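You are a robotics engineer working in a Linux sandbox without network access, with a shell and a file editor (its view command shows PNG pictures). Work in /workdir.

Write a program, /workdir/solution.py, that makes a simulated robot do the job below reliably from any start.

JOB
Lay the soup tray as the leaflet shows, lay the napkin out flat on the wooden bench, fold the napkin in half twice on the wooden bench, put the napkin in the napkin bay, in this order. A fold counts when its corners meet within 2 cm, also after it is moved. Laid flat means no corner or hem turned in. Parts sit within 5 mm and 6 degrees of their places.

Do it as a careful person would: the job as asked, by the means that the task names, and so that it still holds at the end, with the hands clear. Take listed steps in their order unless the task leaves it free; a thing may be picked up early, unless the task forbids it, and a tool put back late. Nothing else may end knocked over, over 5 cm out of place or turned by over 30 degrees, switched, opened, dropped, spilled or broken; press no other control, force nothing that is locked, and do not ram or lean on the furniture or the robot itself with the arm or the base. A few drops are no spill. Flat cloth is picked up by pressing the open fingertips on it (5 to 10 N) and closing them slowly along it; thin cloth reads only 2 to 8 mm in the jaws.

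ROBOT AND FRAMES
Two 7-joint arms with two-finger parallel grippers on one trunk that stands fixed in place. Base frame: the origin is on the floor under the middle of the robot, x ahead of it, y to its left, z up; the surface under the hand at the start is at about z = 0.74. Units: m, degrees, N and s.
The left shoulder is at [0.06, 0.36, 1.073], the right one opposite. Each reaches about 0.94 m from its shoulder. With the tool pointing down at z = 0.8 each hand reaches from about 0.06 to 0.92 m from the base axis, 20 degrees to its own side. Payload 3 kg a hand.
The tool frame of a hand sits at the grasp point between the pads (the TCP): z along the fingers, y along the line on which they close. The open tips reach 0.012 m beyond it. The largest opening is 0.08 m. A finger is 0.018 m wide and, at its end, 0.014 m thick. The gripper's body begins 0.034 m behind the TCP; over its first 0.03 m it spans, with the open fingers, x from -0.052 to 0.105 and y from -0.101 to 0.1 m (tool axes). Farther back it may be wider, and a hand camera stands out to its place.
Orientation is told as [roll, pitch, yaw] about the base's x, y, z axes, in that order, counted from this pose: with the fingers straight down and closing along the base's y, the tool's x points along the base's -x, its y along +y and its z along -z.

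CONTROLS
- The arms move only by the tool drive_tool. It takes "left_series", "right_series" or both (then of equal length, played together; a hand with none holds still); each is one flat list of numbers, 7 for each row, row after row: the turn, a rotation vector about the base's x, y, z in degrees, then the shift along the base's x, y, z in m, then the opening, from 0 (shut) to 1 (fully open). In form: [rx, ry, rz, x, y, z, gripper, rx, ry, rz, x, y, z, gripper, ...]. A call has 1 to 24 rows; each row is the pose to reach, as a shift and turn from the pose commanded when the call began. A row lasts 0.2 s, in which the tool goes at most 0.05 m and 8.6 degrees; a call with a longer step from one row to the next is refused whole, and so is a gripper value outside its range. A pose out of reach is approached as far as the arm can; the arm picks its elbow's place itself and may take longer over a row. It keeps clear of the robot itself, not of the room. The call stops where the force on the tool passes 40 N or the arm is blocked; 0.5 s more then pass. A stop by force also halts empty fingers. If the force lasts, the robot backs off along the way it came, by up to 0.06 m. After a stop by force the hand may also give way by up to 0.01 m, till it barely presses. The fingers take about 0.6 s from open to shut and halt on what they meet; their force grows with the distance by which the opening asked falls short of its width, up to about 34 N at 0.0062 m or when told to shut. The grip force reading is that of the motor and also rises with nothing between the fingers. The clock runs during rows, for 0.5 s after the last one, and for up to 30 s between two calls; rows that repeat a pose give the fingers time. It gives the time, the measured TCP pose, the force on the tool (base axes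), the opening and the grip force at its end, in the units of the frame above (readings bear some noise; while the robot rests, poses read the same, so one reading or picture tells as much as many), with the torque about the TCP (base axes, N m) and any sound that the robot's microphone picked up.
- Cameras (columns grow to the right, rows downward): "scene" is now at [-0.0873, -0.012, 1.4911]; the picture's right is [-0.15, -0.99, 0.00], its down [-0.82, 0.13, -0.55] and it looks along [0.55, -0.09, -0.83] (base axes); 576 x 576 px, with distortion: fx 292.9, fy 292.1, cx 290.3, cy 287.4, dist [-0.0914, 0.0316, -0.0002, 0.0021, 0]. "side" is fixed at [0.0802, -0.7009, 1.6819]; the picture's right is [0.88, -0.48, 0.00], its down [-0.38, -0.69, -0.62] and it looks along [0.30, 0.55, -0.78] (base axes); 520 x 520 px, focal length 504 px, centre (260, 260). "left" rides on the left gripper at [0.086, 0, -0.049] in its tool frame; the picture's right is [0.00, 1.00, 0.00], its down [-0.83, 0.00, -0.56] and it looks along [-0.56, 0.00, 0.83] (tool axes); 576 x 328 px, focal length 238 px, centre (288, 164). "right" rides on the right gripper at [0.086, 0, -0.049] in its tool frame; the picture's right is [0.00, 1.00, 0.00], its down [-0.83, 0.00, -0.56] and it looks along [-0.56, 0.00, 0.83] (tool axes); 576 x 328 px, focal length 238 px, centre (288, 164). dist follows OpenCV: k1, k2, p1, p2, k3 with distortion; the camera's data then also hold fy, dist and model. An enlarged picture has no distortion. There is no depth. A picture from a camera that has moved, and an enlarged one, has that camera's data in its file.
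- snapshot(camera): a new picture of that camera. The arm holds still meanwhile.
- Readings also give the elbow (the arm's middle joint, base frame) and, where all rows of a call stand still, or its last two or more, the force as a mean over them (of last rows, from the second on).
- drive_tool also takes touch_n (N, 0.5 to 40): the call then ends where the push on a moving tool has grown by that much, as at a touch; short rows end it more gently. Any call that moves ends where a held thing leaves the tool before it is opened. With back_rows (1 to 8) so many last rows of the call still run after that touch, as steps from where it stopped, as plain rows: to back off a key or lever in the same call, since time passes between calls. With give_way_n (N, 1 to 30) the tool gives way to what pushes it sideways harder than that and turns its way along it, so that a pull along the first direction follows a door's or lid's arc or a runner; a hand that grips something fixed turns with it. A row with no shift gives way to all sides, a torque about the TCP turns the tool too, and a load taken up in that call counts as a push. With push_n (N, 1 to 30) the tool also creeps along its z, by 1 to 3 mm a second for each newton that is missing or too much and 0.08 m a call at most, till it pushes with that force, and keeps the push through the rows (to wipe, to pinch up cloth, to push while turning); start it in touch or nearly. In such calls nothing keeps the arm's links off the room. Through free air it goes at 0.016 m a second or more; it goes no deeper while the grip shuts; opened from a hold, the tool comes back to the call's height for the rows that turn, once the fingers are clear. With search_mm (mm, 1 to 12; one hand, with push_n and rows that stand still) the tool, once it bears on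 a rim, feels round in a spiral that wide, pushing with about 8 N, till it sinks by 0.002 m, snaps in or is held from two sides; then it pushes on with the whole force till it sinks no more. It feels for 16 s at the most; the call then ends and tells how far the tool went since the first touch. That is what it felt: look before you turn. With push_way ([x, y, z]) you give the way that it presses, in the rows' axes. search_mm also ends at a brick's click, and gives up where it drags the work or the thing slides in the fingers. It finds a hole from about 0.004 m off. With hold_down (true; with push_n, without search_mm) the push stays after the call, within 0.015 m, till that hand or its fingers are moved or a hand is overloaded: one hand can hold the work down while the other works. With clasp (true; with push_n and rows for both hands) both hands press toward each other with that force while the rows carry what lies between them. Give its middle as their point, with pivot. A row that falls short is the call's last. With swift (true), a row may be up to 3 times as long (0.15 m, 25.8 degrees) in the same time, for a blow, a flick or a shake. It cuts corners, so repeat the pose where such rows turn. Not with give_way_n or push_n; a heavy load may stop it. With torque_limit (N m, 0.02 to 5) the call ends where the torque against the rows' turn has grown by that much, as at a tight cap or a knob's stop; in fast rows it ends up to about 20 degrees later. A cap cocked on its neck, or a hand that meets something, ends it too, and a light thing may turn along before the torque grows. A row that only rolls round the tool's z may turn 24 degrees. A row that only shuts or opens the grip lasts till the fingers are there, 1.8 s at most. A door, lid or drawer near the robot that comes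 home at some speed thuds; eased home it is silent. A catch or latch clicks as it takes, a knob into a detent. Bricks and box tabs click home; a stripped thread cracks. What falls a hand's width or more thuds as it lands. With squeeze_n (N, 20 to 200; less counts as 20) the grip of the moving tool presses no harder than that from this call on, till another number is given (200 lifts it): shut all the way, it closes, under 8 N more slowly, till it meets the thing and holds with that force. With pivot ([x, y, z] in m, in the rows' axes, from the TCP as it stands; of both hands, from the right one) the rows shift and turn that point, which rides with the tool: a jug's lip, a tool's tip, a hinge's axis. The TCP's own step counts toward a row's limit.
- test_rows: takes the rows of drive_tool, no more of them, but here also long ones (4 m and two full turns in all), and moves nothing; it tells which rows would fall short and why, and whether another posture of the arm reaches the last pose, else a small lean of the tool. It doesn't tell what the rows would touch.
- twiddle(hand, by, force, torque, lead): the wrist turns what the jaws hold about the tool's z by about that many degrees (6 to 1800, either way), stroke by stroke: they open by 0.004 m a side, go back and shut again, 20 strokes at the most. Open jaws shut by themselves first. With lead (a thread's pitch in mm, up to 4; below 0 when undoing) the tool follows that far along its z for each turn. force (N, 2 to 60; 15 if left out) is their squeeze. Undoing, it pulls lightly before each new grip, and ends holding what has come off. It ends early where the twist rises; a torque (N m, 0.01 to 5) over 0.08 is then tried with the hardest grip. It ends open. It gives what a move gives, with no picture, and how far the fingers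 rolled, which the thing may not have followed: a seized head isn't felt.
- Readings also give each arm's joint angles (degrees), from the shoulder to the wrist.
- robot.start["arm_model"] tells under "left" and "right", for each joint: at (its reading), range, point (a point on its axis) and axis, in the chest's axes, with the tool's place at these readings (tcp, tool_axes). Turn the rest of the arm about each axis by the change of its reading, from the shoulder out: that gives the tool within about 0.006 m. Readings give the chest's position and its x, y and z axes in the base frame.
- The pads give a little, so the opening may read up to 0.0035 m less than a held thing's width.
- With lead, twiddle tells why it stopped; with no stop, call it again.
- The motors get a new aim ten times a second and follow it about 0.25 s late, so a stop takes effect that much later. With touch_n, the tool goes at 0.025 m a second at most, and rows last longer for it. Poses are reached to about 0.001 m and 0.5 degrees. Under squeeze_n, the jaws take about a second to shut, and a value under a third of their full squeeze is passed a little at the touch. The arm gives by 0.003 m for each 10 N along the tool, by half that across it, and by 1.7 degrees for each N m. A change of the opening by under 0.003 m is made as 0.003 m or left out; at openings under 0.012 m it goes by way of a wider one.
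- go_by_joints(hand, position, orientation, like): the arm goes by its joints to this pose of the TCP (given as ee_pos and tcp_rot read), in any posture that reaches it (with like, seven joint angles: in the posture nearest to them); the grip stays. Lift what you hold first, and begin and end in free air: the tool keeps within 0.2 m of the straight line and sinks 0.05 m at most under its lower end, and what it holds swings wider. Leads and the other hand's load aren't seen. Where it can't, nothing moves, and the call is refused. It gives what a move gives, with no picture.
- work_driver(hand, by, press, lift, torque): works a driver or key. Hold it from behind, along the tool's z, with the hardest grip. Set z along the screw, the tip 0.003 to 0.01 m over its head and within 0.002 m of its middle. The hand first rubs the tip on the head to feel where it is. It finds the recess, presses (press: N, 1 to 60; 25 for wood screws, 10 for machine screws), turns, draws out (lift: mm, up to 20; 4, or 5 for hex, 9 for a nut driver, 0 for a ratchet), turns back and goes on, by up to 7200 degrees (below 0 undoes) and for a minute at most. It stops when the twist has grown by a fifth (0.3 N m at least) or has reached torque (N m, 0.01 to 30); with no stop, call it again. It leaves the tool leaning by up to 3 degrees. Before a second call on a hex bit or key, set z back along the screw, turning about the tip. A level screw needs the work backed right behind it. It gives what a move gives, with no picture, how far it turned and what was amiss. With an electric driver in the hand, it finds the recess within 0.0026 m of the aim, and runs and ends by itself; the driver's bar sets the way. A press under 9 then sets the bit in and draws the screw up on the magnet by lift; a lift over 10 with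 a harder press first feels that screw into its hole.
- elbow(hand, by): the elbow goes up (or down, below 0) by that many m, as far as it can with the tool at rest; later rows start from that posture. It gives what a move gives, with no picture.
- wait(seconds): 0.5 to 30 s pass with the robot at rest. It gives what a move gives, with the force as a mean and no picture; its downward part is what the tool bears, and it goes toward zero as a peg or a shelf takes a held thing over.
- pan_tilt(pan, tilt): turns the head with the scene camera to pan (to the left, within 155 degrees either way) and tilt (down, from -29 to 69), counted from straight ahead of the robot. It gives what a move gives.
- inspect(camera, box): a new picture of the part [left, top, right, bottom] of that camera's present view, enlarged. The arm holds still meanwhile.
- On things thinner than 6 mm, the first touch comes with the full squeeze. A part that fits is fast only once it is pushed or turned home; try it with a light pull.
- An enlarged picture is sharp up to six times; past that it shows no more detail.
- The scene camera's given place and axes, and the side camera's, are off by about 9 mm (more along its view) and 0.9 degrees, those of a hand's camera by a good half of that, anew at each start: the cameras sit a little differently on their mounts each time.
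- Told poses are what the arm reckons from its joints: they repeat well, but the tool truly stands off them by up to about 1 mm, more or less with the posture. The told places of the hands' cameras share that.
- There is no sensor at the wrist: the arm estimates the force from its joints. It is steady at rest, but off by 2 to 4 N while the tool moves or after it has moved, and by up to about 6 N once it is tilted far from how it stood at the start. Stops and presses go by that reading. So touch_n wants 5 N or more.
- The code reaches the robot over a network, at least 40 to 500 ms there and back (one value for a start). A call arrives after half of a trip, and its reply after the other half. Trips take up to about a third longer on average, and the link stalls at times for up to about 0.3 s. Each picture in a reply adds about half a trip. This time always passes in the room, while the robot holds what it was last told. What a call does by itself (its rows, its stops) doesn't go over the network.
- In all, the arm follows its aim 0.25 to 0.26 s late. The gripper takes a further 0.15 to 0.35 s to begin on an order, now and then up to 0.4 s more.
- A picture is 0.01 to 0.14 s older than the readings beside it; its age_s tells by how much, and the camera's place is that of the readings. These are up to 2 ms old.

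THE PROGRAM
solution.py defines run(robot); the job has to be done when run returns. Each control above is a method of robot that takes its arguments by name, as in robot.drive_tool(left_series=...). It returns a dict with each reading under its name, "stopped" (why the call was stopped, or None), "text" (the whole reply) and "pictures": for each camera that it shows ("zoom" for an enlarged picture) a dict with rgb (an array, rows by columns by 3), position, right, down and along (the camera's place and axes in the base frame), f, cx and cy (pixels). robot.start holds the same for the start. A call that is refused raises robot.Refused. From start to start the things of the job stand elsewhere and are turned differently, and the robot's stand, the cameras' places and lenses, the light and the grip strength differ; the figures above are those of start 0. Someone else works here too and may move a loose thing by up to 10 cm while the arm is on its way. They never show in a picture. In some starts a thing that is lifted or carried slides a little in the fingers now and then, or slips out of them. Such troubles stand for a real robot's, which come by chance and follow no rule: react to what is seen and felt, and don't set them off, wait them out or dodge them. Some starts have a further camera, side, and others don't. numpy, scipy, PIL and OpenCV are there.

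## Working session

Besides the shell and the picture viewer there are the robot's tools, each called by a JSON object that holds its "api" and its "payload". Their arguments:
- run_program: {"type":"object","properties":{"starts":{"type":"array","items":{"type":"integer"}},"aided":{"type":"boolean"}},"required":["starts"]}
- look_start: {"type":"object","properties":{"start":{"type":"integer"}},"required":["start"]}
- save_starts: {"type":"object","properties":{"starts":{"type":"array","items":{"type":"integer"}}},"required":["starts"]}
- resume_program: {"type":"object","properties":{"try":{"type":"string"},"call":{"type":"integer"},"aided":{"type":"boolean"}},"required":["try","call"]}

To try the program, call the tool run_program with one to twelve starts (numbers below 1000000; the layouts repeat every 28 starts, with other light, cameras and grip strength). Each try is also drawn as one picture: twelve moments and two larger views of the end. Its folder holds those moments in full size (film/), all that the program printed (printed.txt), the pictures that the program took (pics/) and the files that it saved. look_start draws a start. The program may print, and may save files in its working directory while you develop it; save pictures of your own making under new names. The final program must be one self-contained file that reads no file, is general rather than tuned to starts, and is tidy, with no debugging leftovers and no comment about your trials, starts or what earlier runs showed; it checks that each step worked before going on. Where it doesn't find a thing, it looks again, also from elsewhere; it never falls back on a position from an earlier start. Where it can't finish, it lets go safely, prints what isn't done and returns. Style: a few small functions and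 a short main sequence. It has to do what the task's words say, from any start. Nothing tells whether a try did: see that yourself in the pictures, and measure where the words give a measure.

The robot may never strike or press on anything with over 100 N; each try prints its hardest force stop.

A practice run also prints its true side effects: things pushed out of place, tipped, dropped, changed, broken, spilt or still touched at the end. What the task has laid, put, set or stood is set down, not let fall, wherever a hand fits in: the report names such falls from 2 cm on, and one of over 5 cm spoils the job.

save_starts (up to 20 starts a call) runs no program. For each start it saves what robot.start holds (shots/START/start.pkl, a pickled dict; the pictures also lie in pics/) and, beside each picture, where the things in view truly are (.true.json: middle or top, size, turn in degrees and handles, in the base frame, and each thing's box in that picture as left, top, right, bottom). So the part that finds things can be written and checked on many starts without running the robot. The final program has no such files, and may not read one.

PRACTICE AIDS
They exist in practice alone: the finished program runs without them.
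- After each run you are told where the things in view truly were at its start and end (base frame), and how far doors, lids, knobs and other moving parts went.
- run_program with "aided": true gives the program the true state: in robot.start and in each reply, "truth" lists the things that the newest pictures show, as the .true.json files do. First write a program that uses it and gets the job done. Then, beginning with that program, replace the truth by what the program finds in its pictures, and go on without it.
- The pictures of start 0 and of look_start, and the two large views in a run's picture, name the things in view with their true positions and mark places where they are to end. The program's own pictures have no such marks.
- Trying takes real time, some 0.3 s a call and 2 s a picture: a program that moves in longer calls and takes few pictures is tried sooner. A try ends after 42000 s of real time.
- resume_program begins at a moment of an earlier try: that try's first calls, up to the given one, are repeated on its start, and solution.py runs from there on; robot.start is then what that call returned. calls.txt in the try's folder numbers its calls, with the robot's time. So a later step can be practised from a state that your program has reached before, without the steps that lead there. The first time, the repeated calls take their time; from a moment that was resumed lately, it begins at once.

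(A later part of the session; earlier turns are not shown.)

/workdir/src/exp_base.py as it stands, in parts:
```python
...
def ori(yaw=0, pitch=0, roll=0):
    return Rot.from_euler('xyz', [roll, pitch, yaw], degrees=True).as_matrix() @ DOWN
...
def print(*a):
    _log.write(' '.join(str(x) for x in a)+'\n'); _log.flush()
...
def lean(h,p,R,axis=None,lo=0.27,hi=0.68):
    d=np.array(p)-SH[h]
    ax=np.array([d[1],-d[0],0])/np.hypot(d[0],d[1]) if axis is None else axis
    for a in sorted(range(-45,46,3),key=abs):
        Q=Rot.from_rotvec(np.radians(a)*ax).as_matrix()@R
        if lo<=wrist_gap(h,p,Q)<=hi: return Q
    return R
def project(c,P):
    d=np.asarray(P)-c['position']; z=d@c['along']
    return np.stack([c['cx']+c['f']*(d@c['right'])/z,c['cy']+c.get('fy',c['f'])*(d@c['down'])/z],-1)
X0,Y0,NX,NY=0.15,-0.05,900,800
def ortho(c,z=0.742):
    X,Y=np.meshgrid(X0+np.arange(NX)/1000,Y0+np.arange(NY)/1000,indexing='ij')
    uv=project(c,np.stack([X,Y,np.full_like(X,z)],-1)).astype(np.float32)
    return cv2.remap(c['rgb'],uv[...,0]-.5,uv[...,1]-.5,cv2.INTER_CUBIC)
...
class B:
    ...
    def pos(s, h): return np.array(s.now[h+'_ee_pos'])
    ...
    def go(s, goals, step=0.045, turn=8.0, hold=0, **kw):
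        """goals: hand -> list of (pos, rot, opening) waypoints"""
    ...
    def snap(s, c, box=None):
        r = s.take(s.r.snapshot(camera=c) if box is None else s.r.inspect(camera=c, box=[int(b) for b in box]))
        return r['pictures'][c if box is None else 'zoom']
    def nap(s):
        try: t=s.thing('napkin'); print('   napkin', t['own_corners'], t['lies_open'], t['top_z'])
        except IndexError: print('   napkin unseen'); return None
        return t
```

View /workdir/view/a.png

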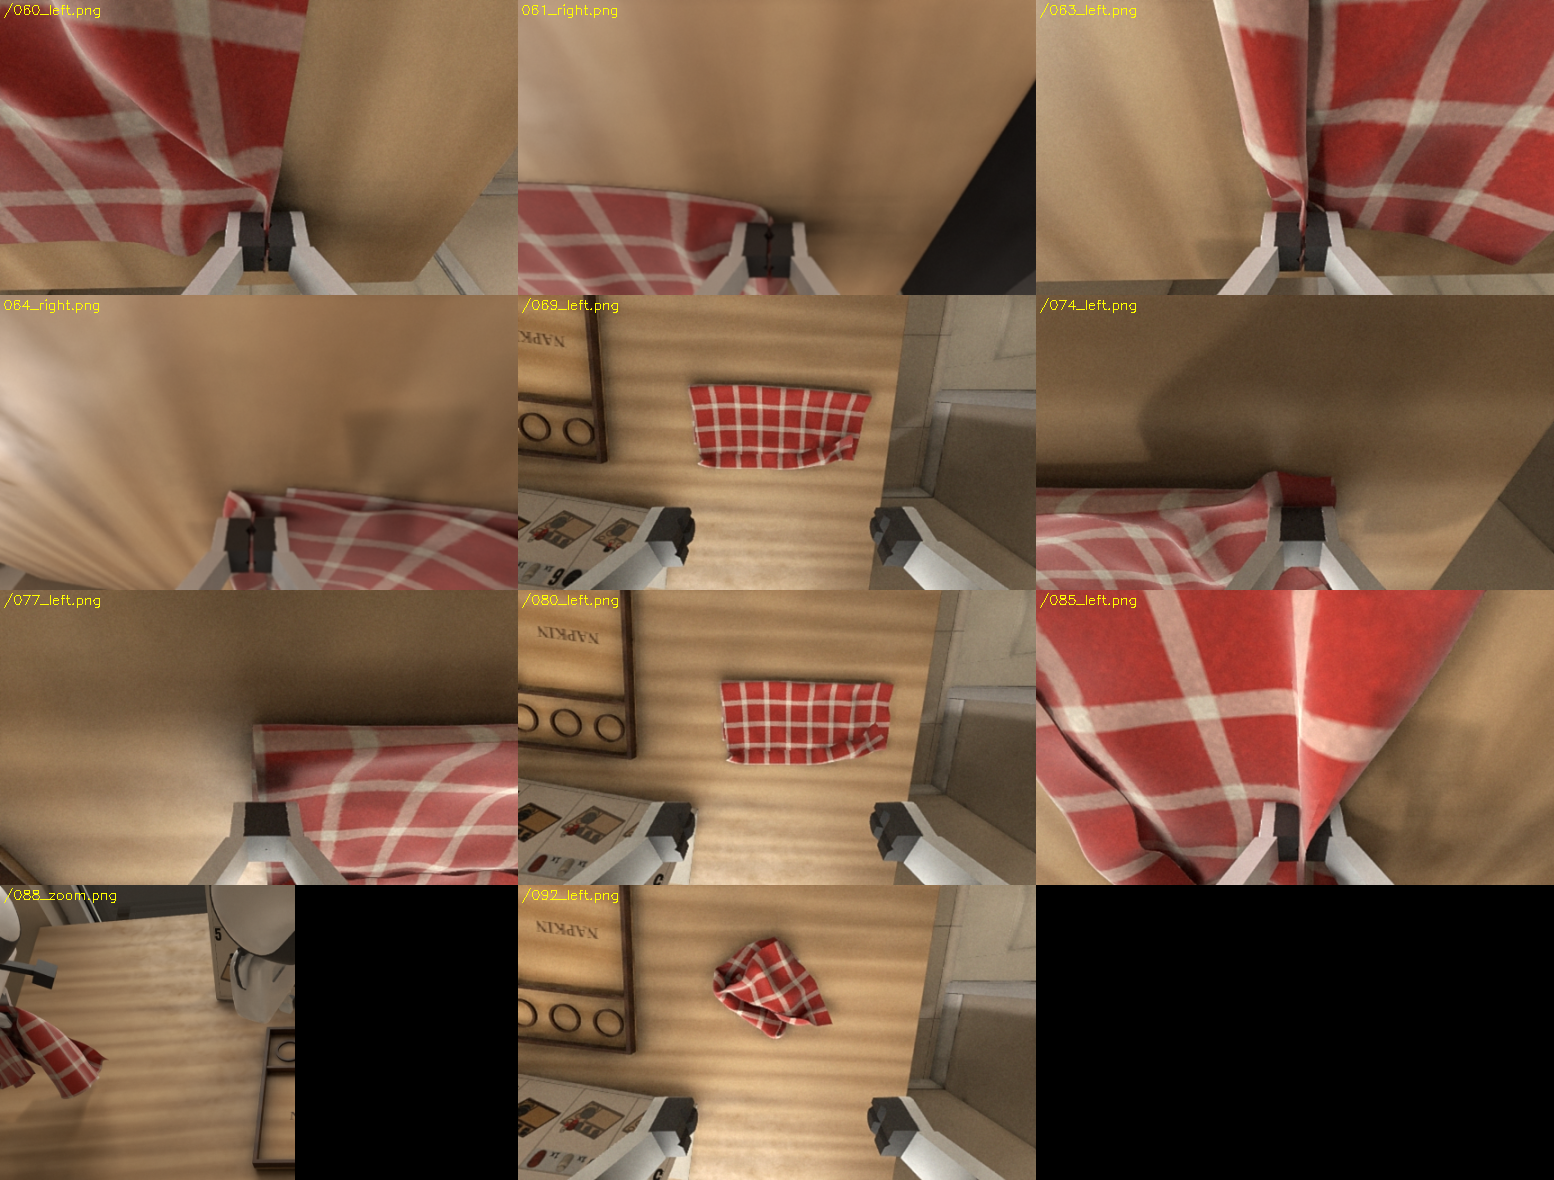

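```bash
cd /workdir; ls; ls runs; cat src/exp_base.py
```

```text
pics
runs
shots
solution.py
src
start0
tools
view
003_start0
004_start0
005_start0
005_start1
005_start2
005_start3
006_start0
006_start1
006_start3
006_start4
006_start6
006_start7
007_start6
008_start6
import time, pickle
import cv2
import numpy as np
from scipy.spatial.transform import Rotation as Rot
DOWN = np.diag([-1.0, 1.0, -1.0])
def ori(yaw=0, pitch=0, roll=0):
    return Rot.from_euler('xyz', [roll, pitch, yaw], degrees=True).as_matrix() @ DOWN
_log=open('log.txt','a')
def print(*a):
    _log.write(' '.join(str(x) for x in a)+'\n'); _log.flush()
SH={'left':np.array([0.06,0.36,1.073]),'right':np.array([0.06,-0.36,1.073])}
def wrist_gap(h,p,R):
    q=np.array(p)-0.207*R[:,2]-SH[h]
    a=q@R[:,2]; r=np.linalg.norm(q-a*R[:,2])
    return np.hypot(a,r-0.088)
def lean(h,p,R,axis=None,lo=0.27,hi=0.68):
    d=np.array(p)-SH[h]
    ax=np.array([d[1],-d[0],0])/np.hypot(d[0],d[1]) if axis is None else axis
    for a in sorted(range(-45,46,3),key=abs):
        Q=Rot.from_rotvec(np.radians(a)*ax).as_matrix()@R
        if lo<=wrist_gap(h,p,Q)<=hi: return Q
    return R
def project(c,P):
    d=np.asarray(P)-c['position']; z=d@c['along']
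    return np.stack([c['cx']+c['f']*(d@c['right'])/z,c['cy']+c.get('fy',c['f'])*(d@c['down'])/z],-1)
X0,Y0,NX,NY=0.15,-0.05,900,800
def ortho(c,z=0.742):
    X,Y=np.meshgrid(X0+np.arange(NX)/1000,Y0+np.arange(NY)/1000,indexing='ij')
    uv=project(c,np.stack([X,Y,np.full_like(X,z)],-1)).astype(np.float32)
    return cv2.remap(c['rgb'],uv[...,0]-.5,uv[...,1]-.5,cv2.INTER_CUBIC)
def redmask(im):
    f=cv2.GaussianBlur(im,(0,0),1).astype(np.float32)+4
    m=((np.log(f[...,0]/f[...,1])>0.55)&(np.log(f[...,1]/f[...,2])<0.3)).astype(np.uint8)
    m=cv2.morphologyEx(m,cv2.MORPH_OPEN,np.ones((3,3),np.uint8))
    m=cv2.morphologyEx(m,cv2.MORPH_CLOSE,cv2.getStructuringElement(cv2.MORPH_ELLIPSE,(19,19)))
    n,l,st,_=cv2.connectedComponentsWithStats(m)
    return (l==1+np.argmax(st[1:,4])).astype(np.uint8)
class B:
    def __init__(s, robot):
        s.r = robot; s.now = dict(robot.start); s.open = {h: min(1, s.now[h+'_gripper_width']/0.08) if s.now[h+'_grip_force']<5 else 0 for h in ('left','right')}
        s.truth = robot.start.get('truth'); s.t0=time.time()
    def take(s, r):
        s.now.update(r)
        if r.get('truth'): s.truth = r['truth']
        return r
    def pos(s, h): return np.array(s.now[h+'_ee_pos'])
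    def rot(s, h): return Rot.from_euler('xyz', s.now[h+'_tcp_rot'], degrees=True).as_matrix() @ DOWN
    def thing(s, n): return [t for t in s.truth if t['name']==n][0]
    def go(s, goals, step=0.045, turn=8.0, hold=0, **kw):
        """goals: hand -> list of (pos, rot, opening) waypoints"""
        n_way = len(next(iter(goals.values())))
        poses = {h: [] for h in goals}
        cur = {h: (s.pos(h), s.rot(h), s.open[h]) for h in goals}
        for k in range(n_way):
            tgt = {}
            for h in goals:
                g = list(goals[h][k]) + [None]*3
                tgt[h] = tuple(c if v is None else v for c, v in zip(cur[h], g))
            n = 1
            for h in goals:
                n = max(n, int(np.ceil(np.linalg.norm(np.array(tgt[h][0])-cur[h][0])/step)), int(np.ceil(np.degrees(Rot.from_matrix(tgt[h][1]@cur[h][1].T).magnitude())/turn)), kw.get('rows',1))
            for h in goals:
                rv = Rot.from_matrix(tgt[h][1]@cur[h][1].T).as_rotvec()
                for i in range(1, n+1):
                    a = i/n
                    poses[h].append((cur[h][0]+a*(np.array(tgt[h][0])-cur[h][0]), Rot.from_rotvec(a*rv).as_matrix()@cur[h][1], cur[h][2]+a*(tgt[h][2]-cur[h][2])))
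                cur[h] = (np.array(tgt[h][0],float), tgt[h][1], tgt[h][2])
        kw.pop('rows',None)
        for h in goals: poses[h] += [poses[h][-1]]*hold
        N = len(next(iter(poses.values())))
        ref = {h: (s.pos(h), s.rot(h)) for h in goals}
        for i in range(0, N, 24):
            args = {}
            for h in goals:
                rows = []
                for p, R, o in poses[h][i:i+24]:
                    rows += list(Rot.from_matrix(R@ref[h][1].T).as_rotvec(degrees=True)) + list(p-ref[h][0]) + [float(np.clip(o,0,1))]
                args[h+'_series'] = [float(v) for v in rows]
                ref[h] = poses[h][i:i+24][-1][:2]; s.open[h] = poses[h][i:i+24][-1][2]
            t=time.time()
            r = s.take(s.r.drive_tool(**args, **kw))
            print('go %.1f (real %.1f)'%(r['time_s'], time.time()-t), r['stopped'], *[(h, r[h+'_ee_pos'], r[h+'_tcp_rot'], r[h+'_contact_force'], r[h+'_gripper_width'], r[h+'_grip_force']) for h in goals], list(r.get('pictures',{})))
            if r['stopped']: break
            if any(np.linalg.norm(s.pos(h)-ref[h][0])>0.02 for h in goals) and 'push_n' not in kw: print('SHORT', r['text'].split('head pan')[1]); break
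        return r
    def mv(s, h, p=None, R=None, o=None, **kw): return s.go({h: [(p, R, o)]}, **kw)
    def snap(s, c, box=None):
        r = s.take(s.r.snapshot(camera=c) if box is None else s.r.inspect(camera=c, box=[int(b) for b in box]))
        return r['pictures'][c if box is None else 'zoom']
    def nap(s):
        try: t=s.thing('napkin'); print('   napkin', t['own_corners'], t['lies_open'], t['top_z'])
        except IndexError: print('   napkin unseen'); return None
        return t
```

```bash
cd /workdir; cat src/e5.py; cat tools/mont.py tools/truth.py tools/lg.sh; ls shots/0 shots/0/pics; python3 -c "
import json;d=json.load(open('shots/0/pics/000_scene.true.json'));print(json.dumps(d)[:5000])"
```

```text
Z=0.74
def P(h,p,yaw,o=None,pitch=0): return (p,lean(h,p,ori(yaw,pitch),lo=0.25,hi=0.70),o)
def pinch(b,pts,o=0.5,f=6,shift=0.0):
    g={}
    for h,(xy,yaw,n) in pts.items():
        p=[xy[0],xy[1],Z+0.019]; R=ori(yaw)
        g[h]=[([xy[0],xy[1],Z+0.07],R,o),(p,R,o)]
    b.go(g,hold=1)
    b.go({h:[(None,),(b.pos(h)+np.r_[shift*pts[h][2],0],None,0.1)] for h in pts},rows=4,push_n=f)
    b.go({h:[(b.pos(h)+[0,0,0.001],None,0)] for h in pts},hold=2)
    return {h:b.now[h+'_gripper_width']>0.0006 for h in pts}
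N=[0]
def look(b,xy,z=1.05):
    b.go({'left':[([xy[0]+0.05,xy[1],z],ori(0,20),1)]})
    c=b.snap('left'); t=b.nap(); im=ortho(c)
    N[0]+=1; cv2.imwrite('o%d.png'%N[0],im[::-1,::-1,::-1][250:850,150:750])
    return t
def way(*ws): return {h:[k[h] for k in ws] for h in ws[0]}
def unit(v): return v/np.linalg.norm(v)
def ang(v): return np.degrees(np.arctan2(v[1],v[0]))
def arc(p,q,h,n=8,z1=Z+0.022):
    return [np.r_[p+(q-p)*(1-np.cos(a))/2, z1+h*np.sin(a)] for a in np.linspace(0,np.pi,n+1)[1:]]
def run(robot):
    b=B(robot); b.snap('left'); t=b.nap(); xf=0.24; y0=0.38
    K=np.array(t['own_corners'])[:,:2]; A,Bc=K[1],K[2]
    u=unit(Bc-A); n=np.array([u[1],-u[0]]); yaw=ang(n)
    pr=A+0.014*u+0.008*n; pl=Bc-0.014*u+0.008*n
    b.go({'right':[([pr[0],pr[1],0.95],ori(yaw+90))],'left':[P('left',[pl[0]+0.04,pl[1],0.95],yaw+90)]})
    print(pinch(b,{'right':(pr,yaw+90,n),'left':(pl,yaw+90,n)},shift=0.012))
    b.snap('left'); b.snap('right'); b.nap()
    qr=K[0]+0.016*u; ql=K[3]-0.016*u
    ar=arc(b.pos('right')[:2],qr,0.11); al=arc(b.pos('left')[:2],ql,0.11)
    b.go(way(*[{'right':P('right',r,yaw+90),'left':P('left',l,yaw+90)} for r,l in zip(ar,al)]))
    b.snap('left'); b.snap('right'); b.nap()
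    b.go({h:[(None,None,0.4),(b.pos(h)+[0.01,0,0.07],)] for h in ('left','right')},rows=3)
    b.go({'right':[([0.4,0.0,1.05],ori(60))]})
    t=look(b,(0.5,y0))
    K=np.array(t['own_corners'])[:,:2]
    L=(K[2]+K[3])/2-0.075*n; R=(K[0]+K[1])/2-0.075*n
    p=L-0.008*u
    print(pinch(b,{'left':(p,yaw,-u)},shift=0.012))
    b.snap('left'); b.nap()
    b.go({'left':[(a,) for a in arc(b.pos('left')[:2],R,0.11,z1=Z+0.026)]})
    b.snap('left'); b.nap()
    b.go({'left':[(None,None,0.4),(b.pos('left')+[0,-0.01,0.07],)]},rows=3)
    t=look(b,(0.5,0.33))
    K=np.array(t['own_corners'])[:,:2]
    p=K.mean(0)-0.075*n+0.025*u
    print(pinch(b,{'left':(p,yaw+90,u)},o=0.7))
    b.snap('left'); b.nap()
    b.go({'left':[([p[0],p[1]+0.03,0.95],)]},hold=2)
    b.snap('scene',[100,150,260,310]); b.nap()
    b.go({'left':[([0.5,0.42,0.91],),([0.5,0.27,0.77],)]})
    b.go({'left':[(None,None,0.6),(b.pos('left')+[0,0,0.07],)]},rows=3)
    t=look(b,(0.5,0.33))
import sys,cv2,numpy as np
def mont(files,out,cols=3,scale=1.0,labels=None):
    ims=[cv2.imread(f) if isinstance(f,str) else f for f in files]
    ims=[cv2.resize(i,None,fx=scale,fy=scale,interpolation=cv2.INTER_CUBIC if scale>1 else cv2.INTER_AREA) for i in ims]
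    h=max(i.shape[0] for i in ims); w=max(i.shape[1] for i in ims)
    rows=(len(ims)+cols-1)//cols
    M=np.zeros((rows*h,cols*w,3),np.uint8)
    for k,i in enumerate(ims):
        if i.ndim==2: i=cv2.cvtColor(i,cv2.COLOR_GRAY2BGR)
        M[k//cols*h:k//cols*h+i.shape[0],k%cols*w:k%cols*w+i.shape[1]]=i
        lab=labels[k] if labels else (files[k][-28:] if isinstance(files[k],str) else str(k))
        cv2.putText(M,lab,(k%cols*w+3,k//cols*h+14),0,0.45,(0,255,255),1)
    cv2.imwrite(out,M)
if __name__=='__main__':
    mont(sys.argv[4:],sys.argv[1],int(sys.argv[2]),float(sys.argv[3]))
import json
def truth(s):
    seen=[]
    for c in ['scene','left','right','side']:
        try: d=json.load(open(f'/workdir/shots/{s}/pics/000_{c}.true.json'))
        except: continue
        for t in d['things']:
            p=t.get('centre',t.get('top'))
            if not any(u['name']==t['name'] and u.get('centre',u.get('top'))==p for u in seen): seen.append(t)
    return seen
sed -e "s/None ('left', /L /" -e "s/None ('right', /R /" -e "s/('right', /R /" -e 's/(real [0-9.]*)//' -e 's/(the readings.*measured one//' -e 's/, / /g' -e 's/) \[\]//' -e 's/the force on the tool passed its limit//' $1 | cut -c1-${2:-200}
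shots/0:
pics
start.pkl

shots/0/pics:
000_left.json
000_left.png
000_left.true.json
000_right.json
000_right.png
000_right.true.json
000_scene.json
000_scene.png
000_scene.true.json
000_side.json
000_side.png
000_side.true.json
{"time_s": 0.0, "things": [{"name": "soup tray", "centre": [0.437, -0.112, 0.751], "size": [0.33, 0.3, 0.022], "yaw": 179.0, "tilt": 0, "foot_top_z": [0.74, 0.762], "box": [242, 234, 355, 333]}, {"name": "straw bowl stand", "centre": [0.308, -0.379, 0.762], "size": [0.091, 0.091, 0.024], "yaw": -90.0, "tilt": 0, "foot_top_z": [0.75, 0.774], "box": [374, 286, 406, 315]}, {"name": "clay soup bowl", "centre": [0.313, -0.507, 0.781], "size": [0.104, 0.104, 0.062], "yaw": -90.0, "tilt": 0, "foot_top_z": [0.75, 0.812], "box": [416, 271, 452, 304]}, {"name": "soup bowl lid", "centre": [0.423, -0.463, 0.771], "size": [0.104, 0.104, 0.042], "yaw": -90.0, "tilt": 0, "foot_top_z": [0.75, 0.792], "box": [385, 254, 417, 281]}, {"name": "sauce dish", "centre": [0.555, -0.424, 0.767], "size": [0.052, 0.052, 0.034], "yaw": -90.0, "tilt": 0, "foot_top_z": [0.75, 0.784], "box": [371, 229, 387, 244]}, {"name": "sauce dish", "centre": [0.556, -0.514, 0.767], "size": [0.052, 0.052, 0.034], "yaw": -90.0, "tilt": 0, "foot_top_z": [0.75, 0.784], "box": [395, 226, 411, 242]}, {"name": "sauce dish", "centre": [0.459, -0.584, 0.762], "size": [0.052, 0.052, 0.034], "yaw": 88.0, "tilt": 19, "foot_top_z": [0.737, 0.787], "box": [424, 246, 441, 262]}, {"name": "cork coaster", "centre": [0.414, -0.359, 0.757], "size": [0.058, 0.058, 0.015], "yaw": -90.0, "tilt": 0, "foot_top_z": [0.75, 0.765], "box": [362, 265, 382, 282]}, {"name": "red clay tumbler", "centre": [0.498, -0.358, 0.786], "size": [0.056, 0.056, 0.072], "yaw": -90.0, "tilt": 0, "foot_top_z": [0.75, 0.822], "box": [357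, 234, 376, 260]}, {"name": "salt shaker", "centre": [0.662, -0.369, 0.769], "size": [0.034, 0.034, 0.058], "yaw": -43.0, "tilt": 0, "foot_top_z": [0.74, 0.798], "box": [348, 209, 359, 226]}, {"name": "napkin", "centre": [0.795, 0.342, 0.754], "corners": [[0.695, 0.316, 0.741], [0.878, 0.253, 0.741], [0.92, 0.379, 0.754], [0.8, 0.472, 0.745]], "top_z": 0.789, "own_corners": [[0.754, 0.314, 0.741], [0.715, 0.382, 0.741], [0.784, 0.447, 0.75], [0.878, 0.253, 0.741]], "lies_open": 0.35, "box": [125, 201, 184, 237]}, {"name": "wooden bench", "top": [0.63, -0.1, 0.74], "size": [1.36, 0.78], "yaw": -90.0}, {"name": "napkin bay", "top": [0.499, -0.066, 0.746], "size": [0.19, 0.19], "yaw": 179.0}, {"name": "tray leaflet", "centre": [0.782, -0.052, 0.873], "size": [0.42, 0.193, 0.265], "yaw": -92.0, "tilt": 0, "foot_top_z": [0.74, 1.005], "box": [189, 133, 323, 231]}, {"name": "table ware board", "centre": [0.42, -0.445, 0.745], "size": [0.24, 0.33, 0.01], "yaw": -90.0, "tilt": 0, "foot_top_z": [0.74, 0.75], "box": [347, 232, 448, 321]}]}
```

View /workdir/start0/pics/000_scene.png

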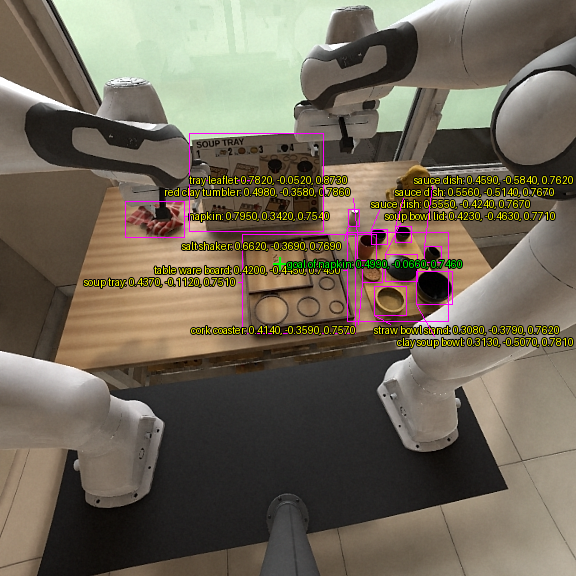

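```bash
cd /workdir; ls runs/003_start0/pics runs/008_start6 runs/008_start6/pics; cat runs/003_start0/calls.txt | cut -c1-200
```

```text
runs/003_start0/pics:
000_left.json
000_left.png
000_right.json
000_right.png
000_scene.json
000_scene.png
000_side.json
000_side.png
003_scene.json
003_scene.png
004_zoom.json
004_zoom.png
005_zoom.json
005_zoom.png
006_zoom.json
006_zoom.png
007_zoom.json
007_zoom.png
008_zoom.json
008_zoom.png
009_zoom.json
009_zoom.png
010_zoom.json
010_zoom.png
011_right.json
011_right.png
012_zoom.json
012_zoom.png

runs/008_start6:
calls.txt
film
film.png
log.txt
o1.png
o2.png
o3.png
pics
printed.txt
solution.py

runs/008_start6/pics:
053_left.json
053_left.png
060_left.json
060_left.png
061_right.json
061_right.png
063_left.json
063_left.png
064_right.json
064_right.png
069_left.json
069_left.png
074_left.json
074_left.png
077_left.json
077_left.png
080_left.json
080_left.png
085_left.json
085_left.png
088_zoom.json
088_zoom.png
092_left.json
092_left.png
1 2.0 s go_by_joints
2 4.3 s go_by_joints
3 4.4 s snapshot
4 4.5 s inspect
5 4.6 s inspect
6 4.7 s inspect
7 4.8 s inspect
8 4.8 s inspect
9 4.9 s inspect
10 5.0 s inspect
11 5.1 s snapshot
12 5.2 s inspect
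```

```bash
cd /workdir; python3 tools/mont.py view/a.png 2 1.3 runs/003_start0/pics/004_zoom.png runs/003_start0/pics/009_zoom.png runs/003_start0/pics/010_zoom.png runs/003_start0/pics/011_right.png
```

```text
(no output)
```

View /workdir/view/a.png

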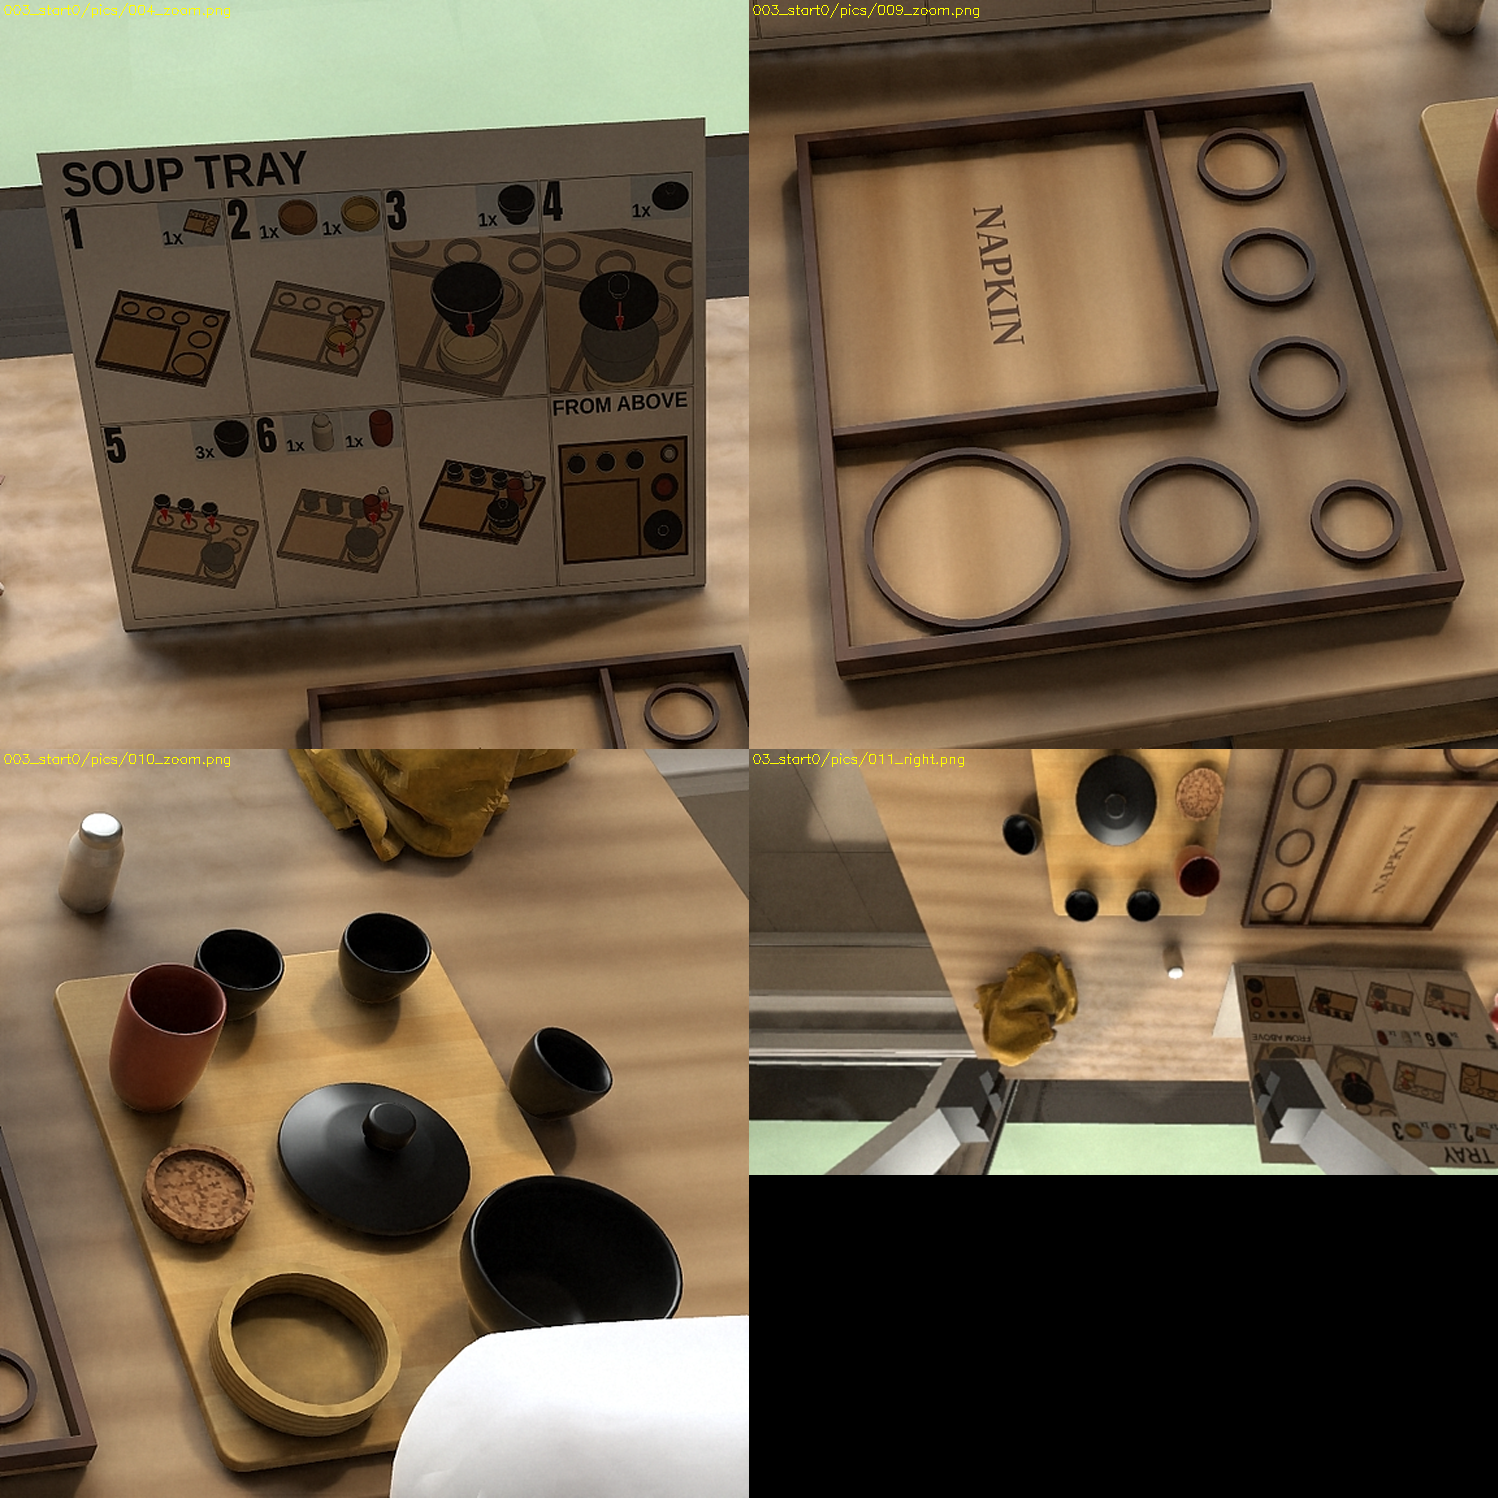

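```bash
cd /workdir
cat > src/e_common.py <<'E'
Z=0.74
def P(h,p,yaw,o=None,pitch=0): return (p,lean(h,p,ori(yaw,pitch),lo=0.25,hi=0.70),o)
def pinch(b,pts,o=0.5,f=6,shift=0.0,z=0.019):
    g={}
    for h,(xy,yaw,n) in pts.items():
        p=[xy[0],xy[1],Z+z]; R=ori(yaw)
        g[h]=[([xy[0],xy[1],Z+0.07],R,o),(p,R,o)]
    b.go(g,hold=1)
    b.go({h:[(None,),(b.pos(h)+np.r_[shift*pts[h][2],0],None,0.1)] for h in pts},rows=4,push_n=f)
    b.go({h:[(b.pos(h)+[0,0,0.001],None,0)] for h in pts},hold=2)
    return {h:b.now[h+'_gripper_width']>0.0006 for h in pts}
N=[0]
def save(im,tag):
    N[0]+=1; cv2.imwrite('v%02d_%s.png'%(N[0],tag),im[...,::-1])
def peek(b,p,size=0.4,cam='scene',tag=''):
    c=b.r.start['pictures'].get(cam) or b.snap(cam)
    uv=project(c,np.array(p,float)); r=max(48,size/2*c['f']/((np.array(p)-c['position'])@c['along']))
    W=c['rgb'].shape[0]; uv=np.clip(uv,r,W-r)
    save(b.snap(cam,[uv[0]-r,uv[1]-r,uv[0]+r,uv[1]+r])['rgb'],cam+tag)
def look(b,xy,z=1.05,tag=''):
    b.go({'left':[([xy[0]+0.05,xy[1],z],ori(0,20),1)]})
    c=b.snap('left'); t=b.nap(); im=ortho(c)
    if t:
        for k in t['own_corners']: cv2.circle(im,(int((k[1]-Y0)*1000),int((k[0]-X0)*1000)),4,(0,255,0),1)
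    save(im[::-1,::-1][280:856,130:706],'o'+tag)
    return t
def way(*ws): return {h:[k[h] for k in ws] for h in ws[0]}
def unit(v): return v/np.linalg.norm(v)
def ang(v): return np.degrees(np.arctan2(v[1],v[0]))
def V(xy,z): return np.array([xy[0],xy[1],z])
E
cat > src/e6.py <<'E'
def run(robot):
    b=B(robot); b.snap('left'); t=b.nap()
    K=np.array(t['own_corners'])[:,:2]
    R=(K[0]+K[1])/2; L=(K[2]+K[3])/2
    u=unit(L-R); n=np.array([u[1],-u[0]]); yaw=ang(n)
    pr=R+0.025*u; pl=L-0.025*u
    b.go({'right':[(V(pr,0.95),ori(yaw+90))],'left':[P('left',V(pl,0.95),yaw-90)]})
    print(pinch(b,{'right':(pr,yaw+90,n),'left':(pl,yaw-90,n)}))
    c=(L+R)/2
    peek(b,V(c,Z),0.45); b.nap()
    def both(dx,z): return {'right':(V(pr+dx*n,z),),'left':(V(pl+dx*n,z),)}
    b.go(way(both(0,0.93),both(-0.06,0.93)),hold=1)
    peek(b,V(c,0.85),0.45,'side'); save(b.snap('left')['rgb'],'l'); b.nap()
    b.go(way(both(-0.03,0.90),both(0.12,0.77),both(0.14,0.76)),hold=1)
    peek(b,V(c,0.75),0.45); b.nap()
    b.go({h:[(None,None,0.4),(b.pos(h)+[0.0,0,0.07],)] for h in ('left','right')},rows=3)
    b.go({'right':[([0.4,0.0,1.05],ori(60))]})
    t=look(b,(0.5,0.38))
    K=np.array(t['own_corners'])[:,:2]
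    p=K.mean(0)+0.072*n
    print(pinch(b,{'left':(p,yaw,u)}))
    save(b.snap('left')['rgb'],'l'); b.nap()
    b.go({'left':[(V(p,0.93),),(V(p+0.08*u,0.93),)]},hold=1)
    peek(b,V(p,0.85),0.35); peek(b,V(p,0.85),0.45,'side'); b.nap()
    b.go({'left':[(V(p+0.05*u,0.90),),(V(p-0.10*u,0.772),),(V(p-0.12*u,0.762),)]},hold=1)
    peek(b,V(p,0.75),0.35); b.nap()
    b.go({'left':[(None,None,0.4),(b.pos('left')+[0,0,0.07],)]},rows=3)
    t=look(b,(0.5,0.35))
    peek(b,V(p-0.05*u,0.75),0.3)
E
cat src/exp_base.py src/e_common.py src/e6.py > solution.py; tail -5 runs/007_start6/calls.txt; head -12 runs/008_start6/log.txt | cut -c1-200; sed -n 48,54p runs/008_start6/calls.txt
```

```text
85 179.2 s snapshot
86 180.7 s drive_tool
87 183.4 s drive_tool
88 186.2 s drive_tool
89 186.2 s snapshot
   napkin [[0.602, 0.231, 0.741], [0.296, 0.256, 0.742], [0.305, 0.535, 0.741], [0.604, 0.531, 0.741]] 0.95 0.753
go 92.8 (real 4.2) None ('right', [0.3046, 0.2696, 0.9507], [-0.1, 0.3, 88.4], [-0.9, -0.5, -0.8], 0.0398, 0.2) ('left', [0.3533, 0.5207, 0.9502], [-0.2, 0.2, 88.1], [0.8, -0.1, -0.2], 0.0799, 0.0) []
go 94.7 (real 4.4) None ('right', [0.3042, 0.2698, 0.7584], [0.2, -0.5, 88.3], [-1.3, -2.2, -2.2], 0.0398, 0.0) ('left', [0.3122, 0.5214, 0.7583], [0.0, -0.2, 87.9], [0.4, 0.6, 0.5], 0.0398, 0.1) []
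go 97.2 (real 10.4) stopped in row 8 (left hand): the force on the tool passed its limit at 52 N (the readings are from after the stop); the commanded pose is now the measured one ('right', [0.3155, 0
go 98.3 (real 5.1) None ('right', [0.3154, 0.2702, 0.7539], [0.4, -0.5, 88.1], [-2.0, -0.7, -1.0], 0.0018, 17.5) ('left', [0.3237, 0.5211, 0.7544], [0.0, 0.0, 87.9], [0.1, -0.1, -0.4], 0.0018, 23.0) [
{'right': True, 'left': True}
   napkin [[0.591, 0.228, 0.741], [0.315, 0.256, 0.743], [0.325, 0.545, 0.753], [0.597, 0.531, 0.742]] 0.89 0.759
go 102.1 (real 17.0) None ('right', [0.6029, 0.2474, 0.7652], [-8.0, -9.5, 88.9], [-1.2, 2.0, 0.1], 0.0018, 17.5) ('left', [0.6049, 0.5128, 0.7631], [-0.2, 0.0, 88.1], [-1.1, -2.4, 0.1], 0.0018, 22.9)
   napkin [[0.589, 0.229, 0.741], [0.604, 0.235, 0.75], [0.605, 0.536, 0.76], [0.608, 0.528, 0.741]] 0.46 0.766
go 105.1 (real 17.7) None ('left', [0.6131, 0.5147, 0.8322], [-0.1, 0.1, 88.1], [-0.4, 0.8, 0.0], 0.0319, 0.0) ('right', [0.612, 0.2471, 0.8328], [-7.9, -9.3, 88.8], [0.0, -1.8, -0.4], 0.0319, 0.1) []
go 107.5 (real 3.4) None ('right', [0.4002, -0.0003, 1.049], [-0.1, -0.2, 59.8], [-0.8, -1.5, -1.2], 0.0319, 0.1) []
go 110.5 (real 3.6) None ('left', [0.5496, 0.3798, 1.05], [0.2, 19.7, 0.1], [-0.6, -1.1, -0.7], 0.0801, 0.0) []
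48 102.3 s snapshot
49 105.1 s drive_tool
50 107.5 s drive_tool
51 110.5 s drive_tool
52 110.5 s snapshot
53 114.0 s drive_tool
54 116.9 s drive_tool
```

```bash
cd /workdir; sed -n 34,44p runs/008_start6/calls.txt; echo; sed -n 34,44p runs/007_start6/calls.txt
```

```text
34 80.0 s inspect
35 83.0 s drive_tool
36 85.3 s drive_tool
37 87.5 s drive_tool
38 89.7 s drive_tool
39 89.7 s snapshot
40 92.8 s drive_tool
41 94.7 s drive_tool
42 97.2 s drive_tool
43 98.3 s drive_tool
44 98.4 s snapshot

34 80.0 s inspect
35 83.0 s drive_tool
36 85.3 s drive_tool
37 87.5 s drive_tool
38 89.7 s drive_tool
39 89.7 s snapshot
40 93.7 s drive_tool
41 95.0 s drive_tool
42 97.5 s drive_tool
43 97.5 s snapshot
44 99.1 s drive_tool
```

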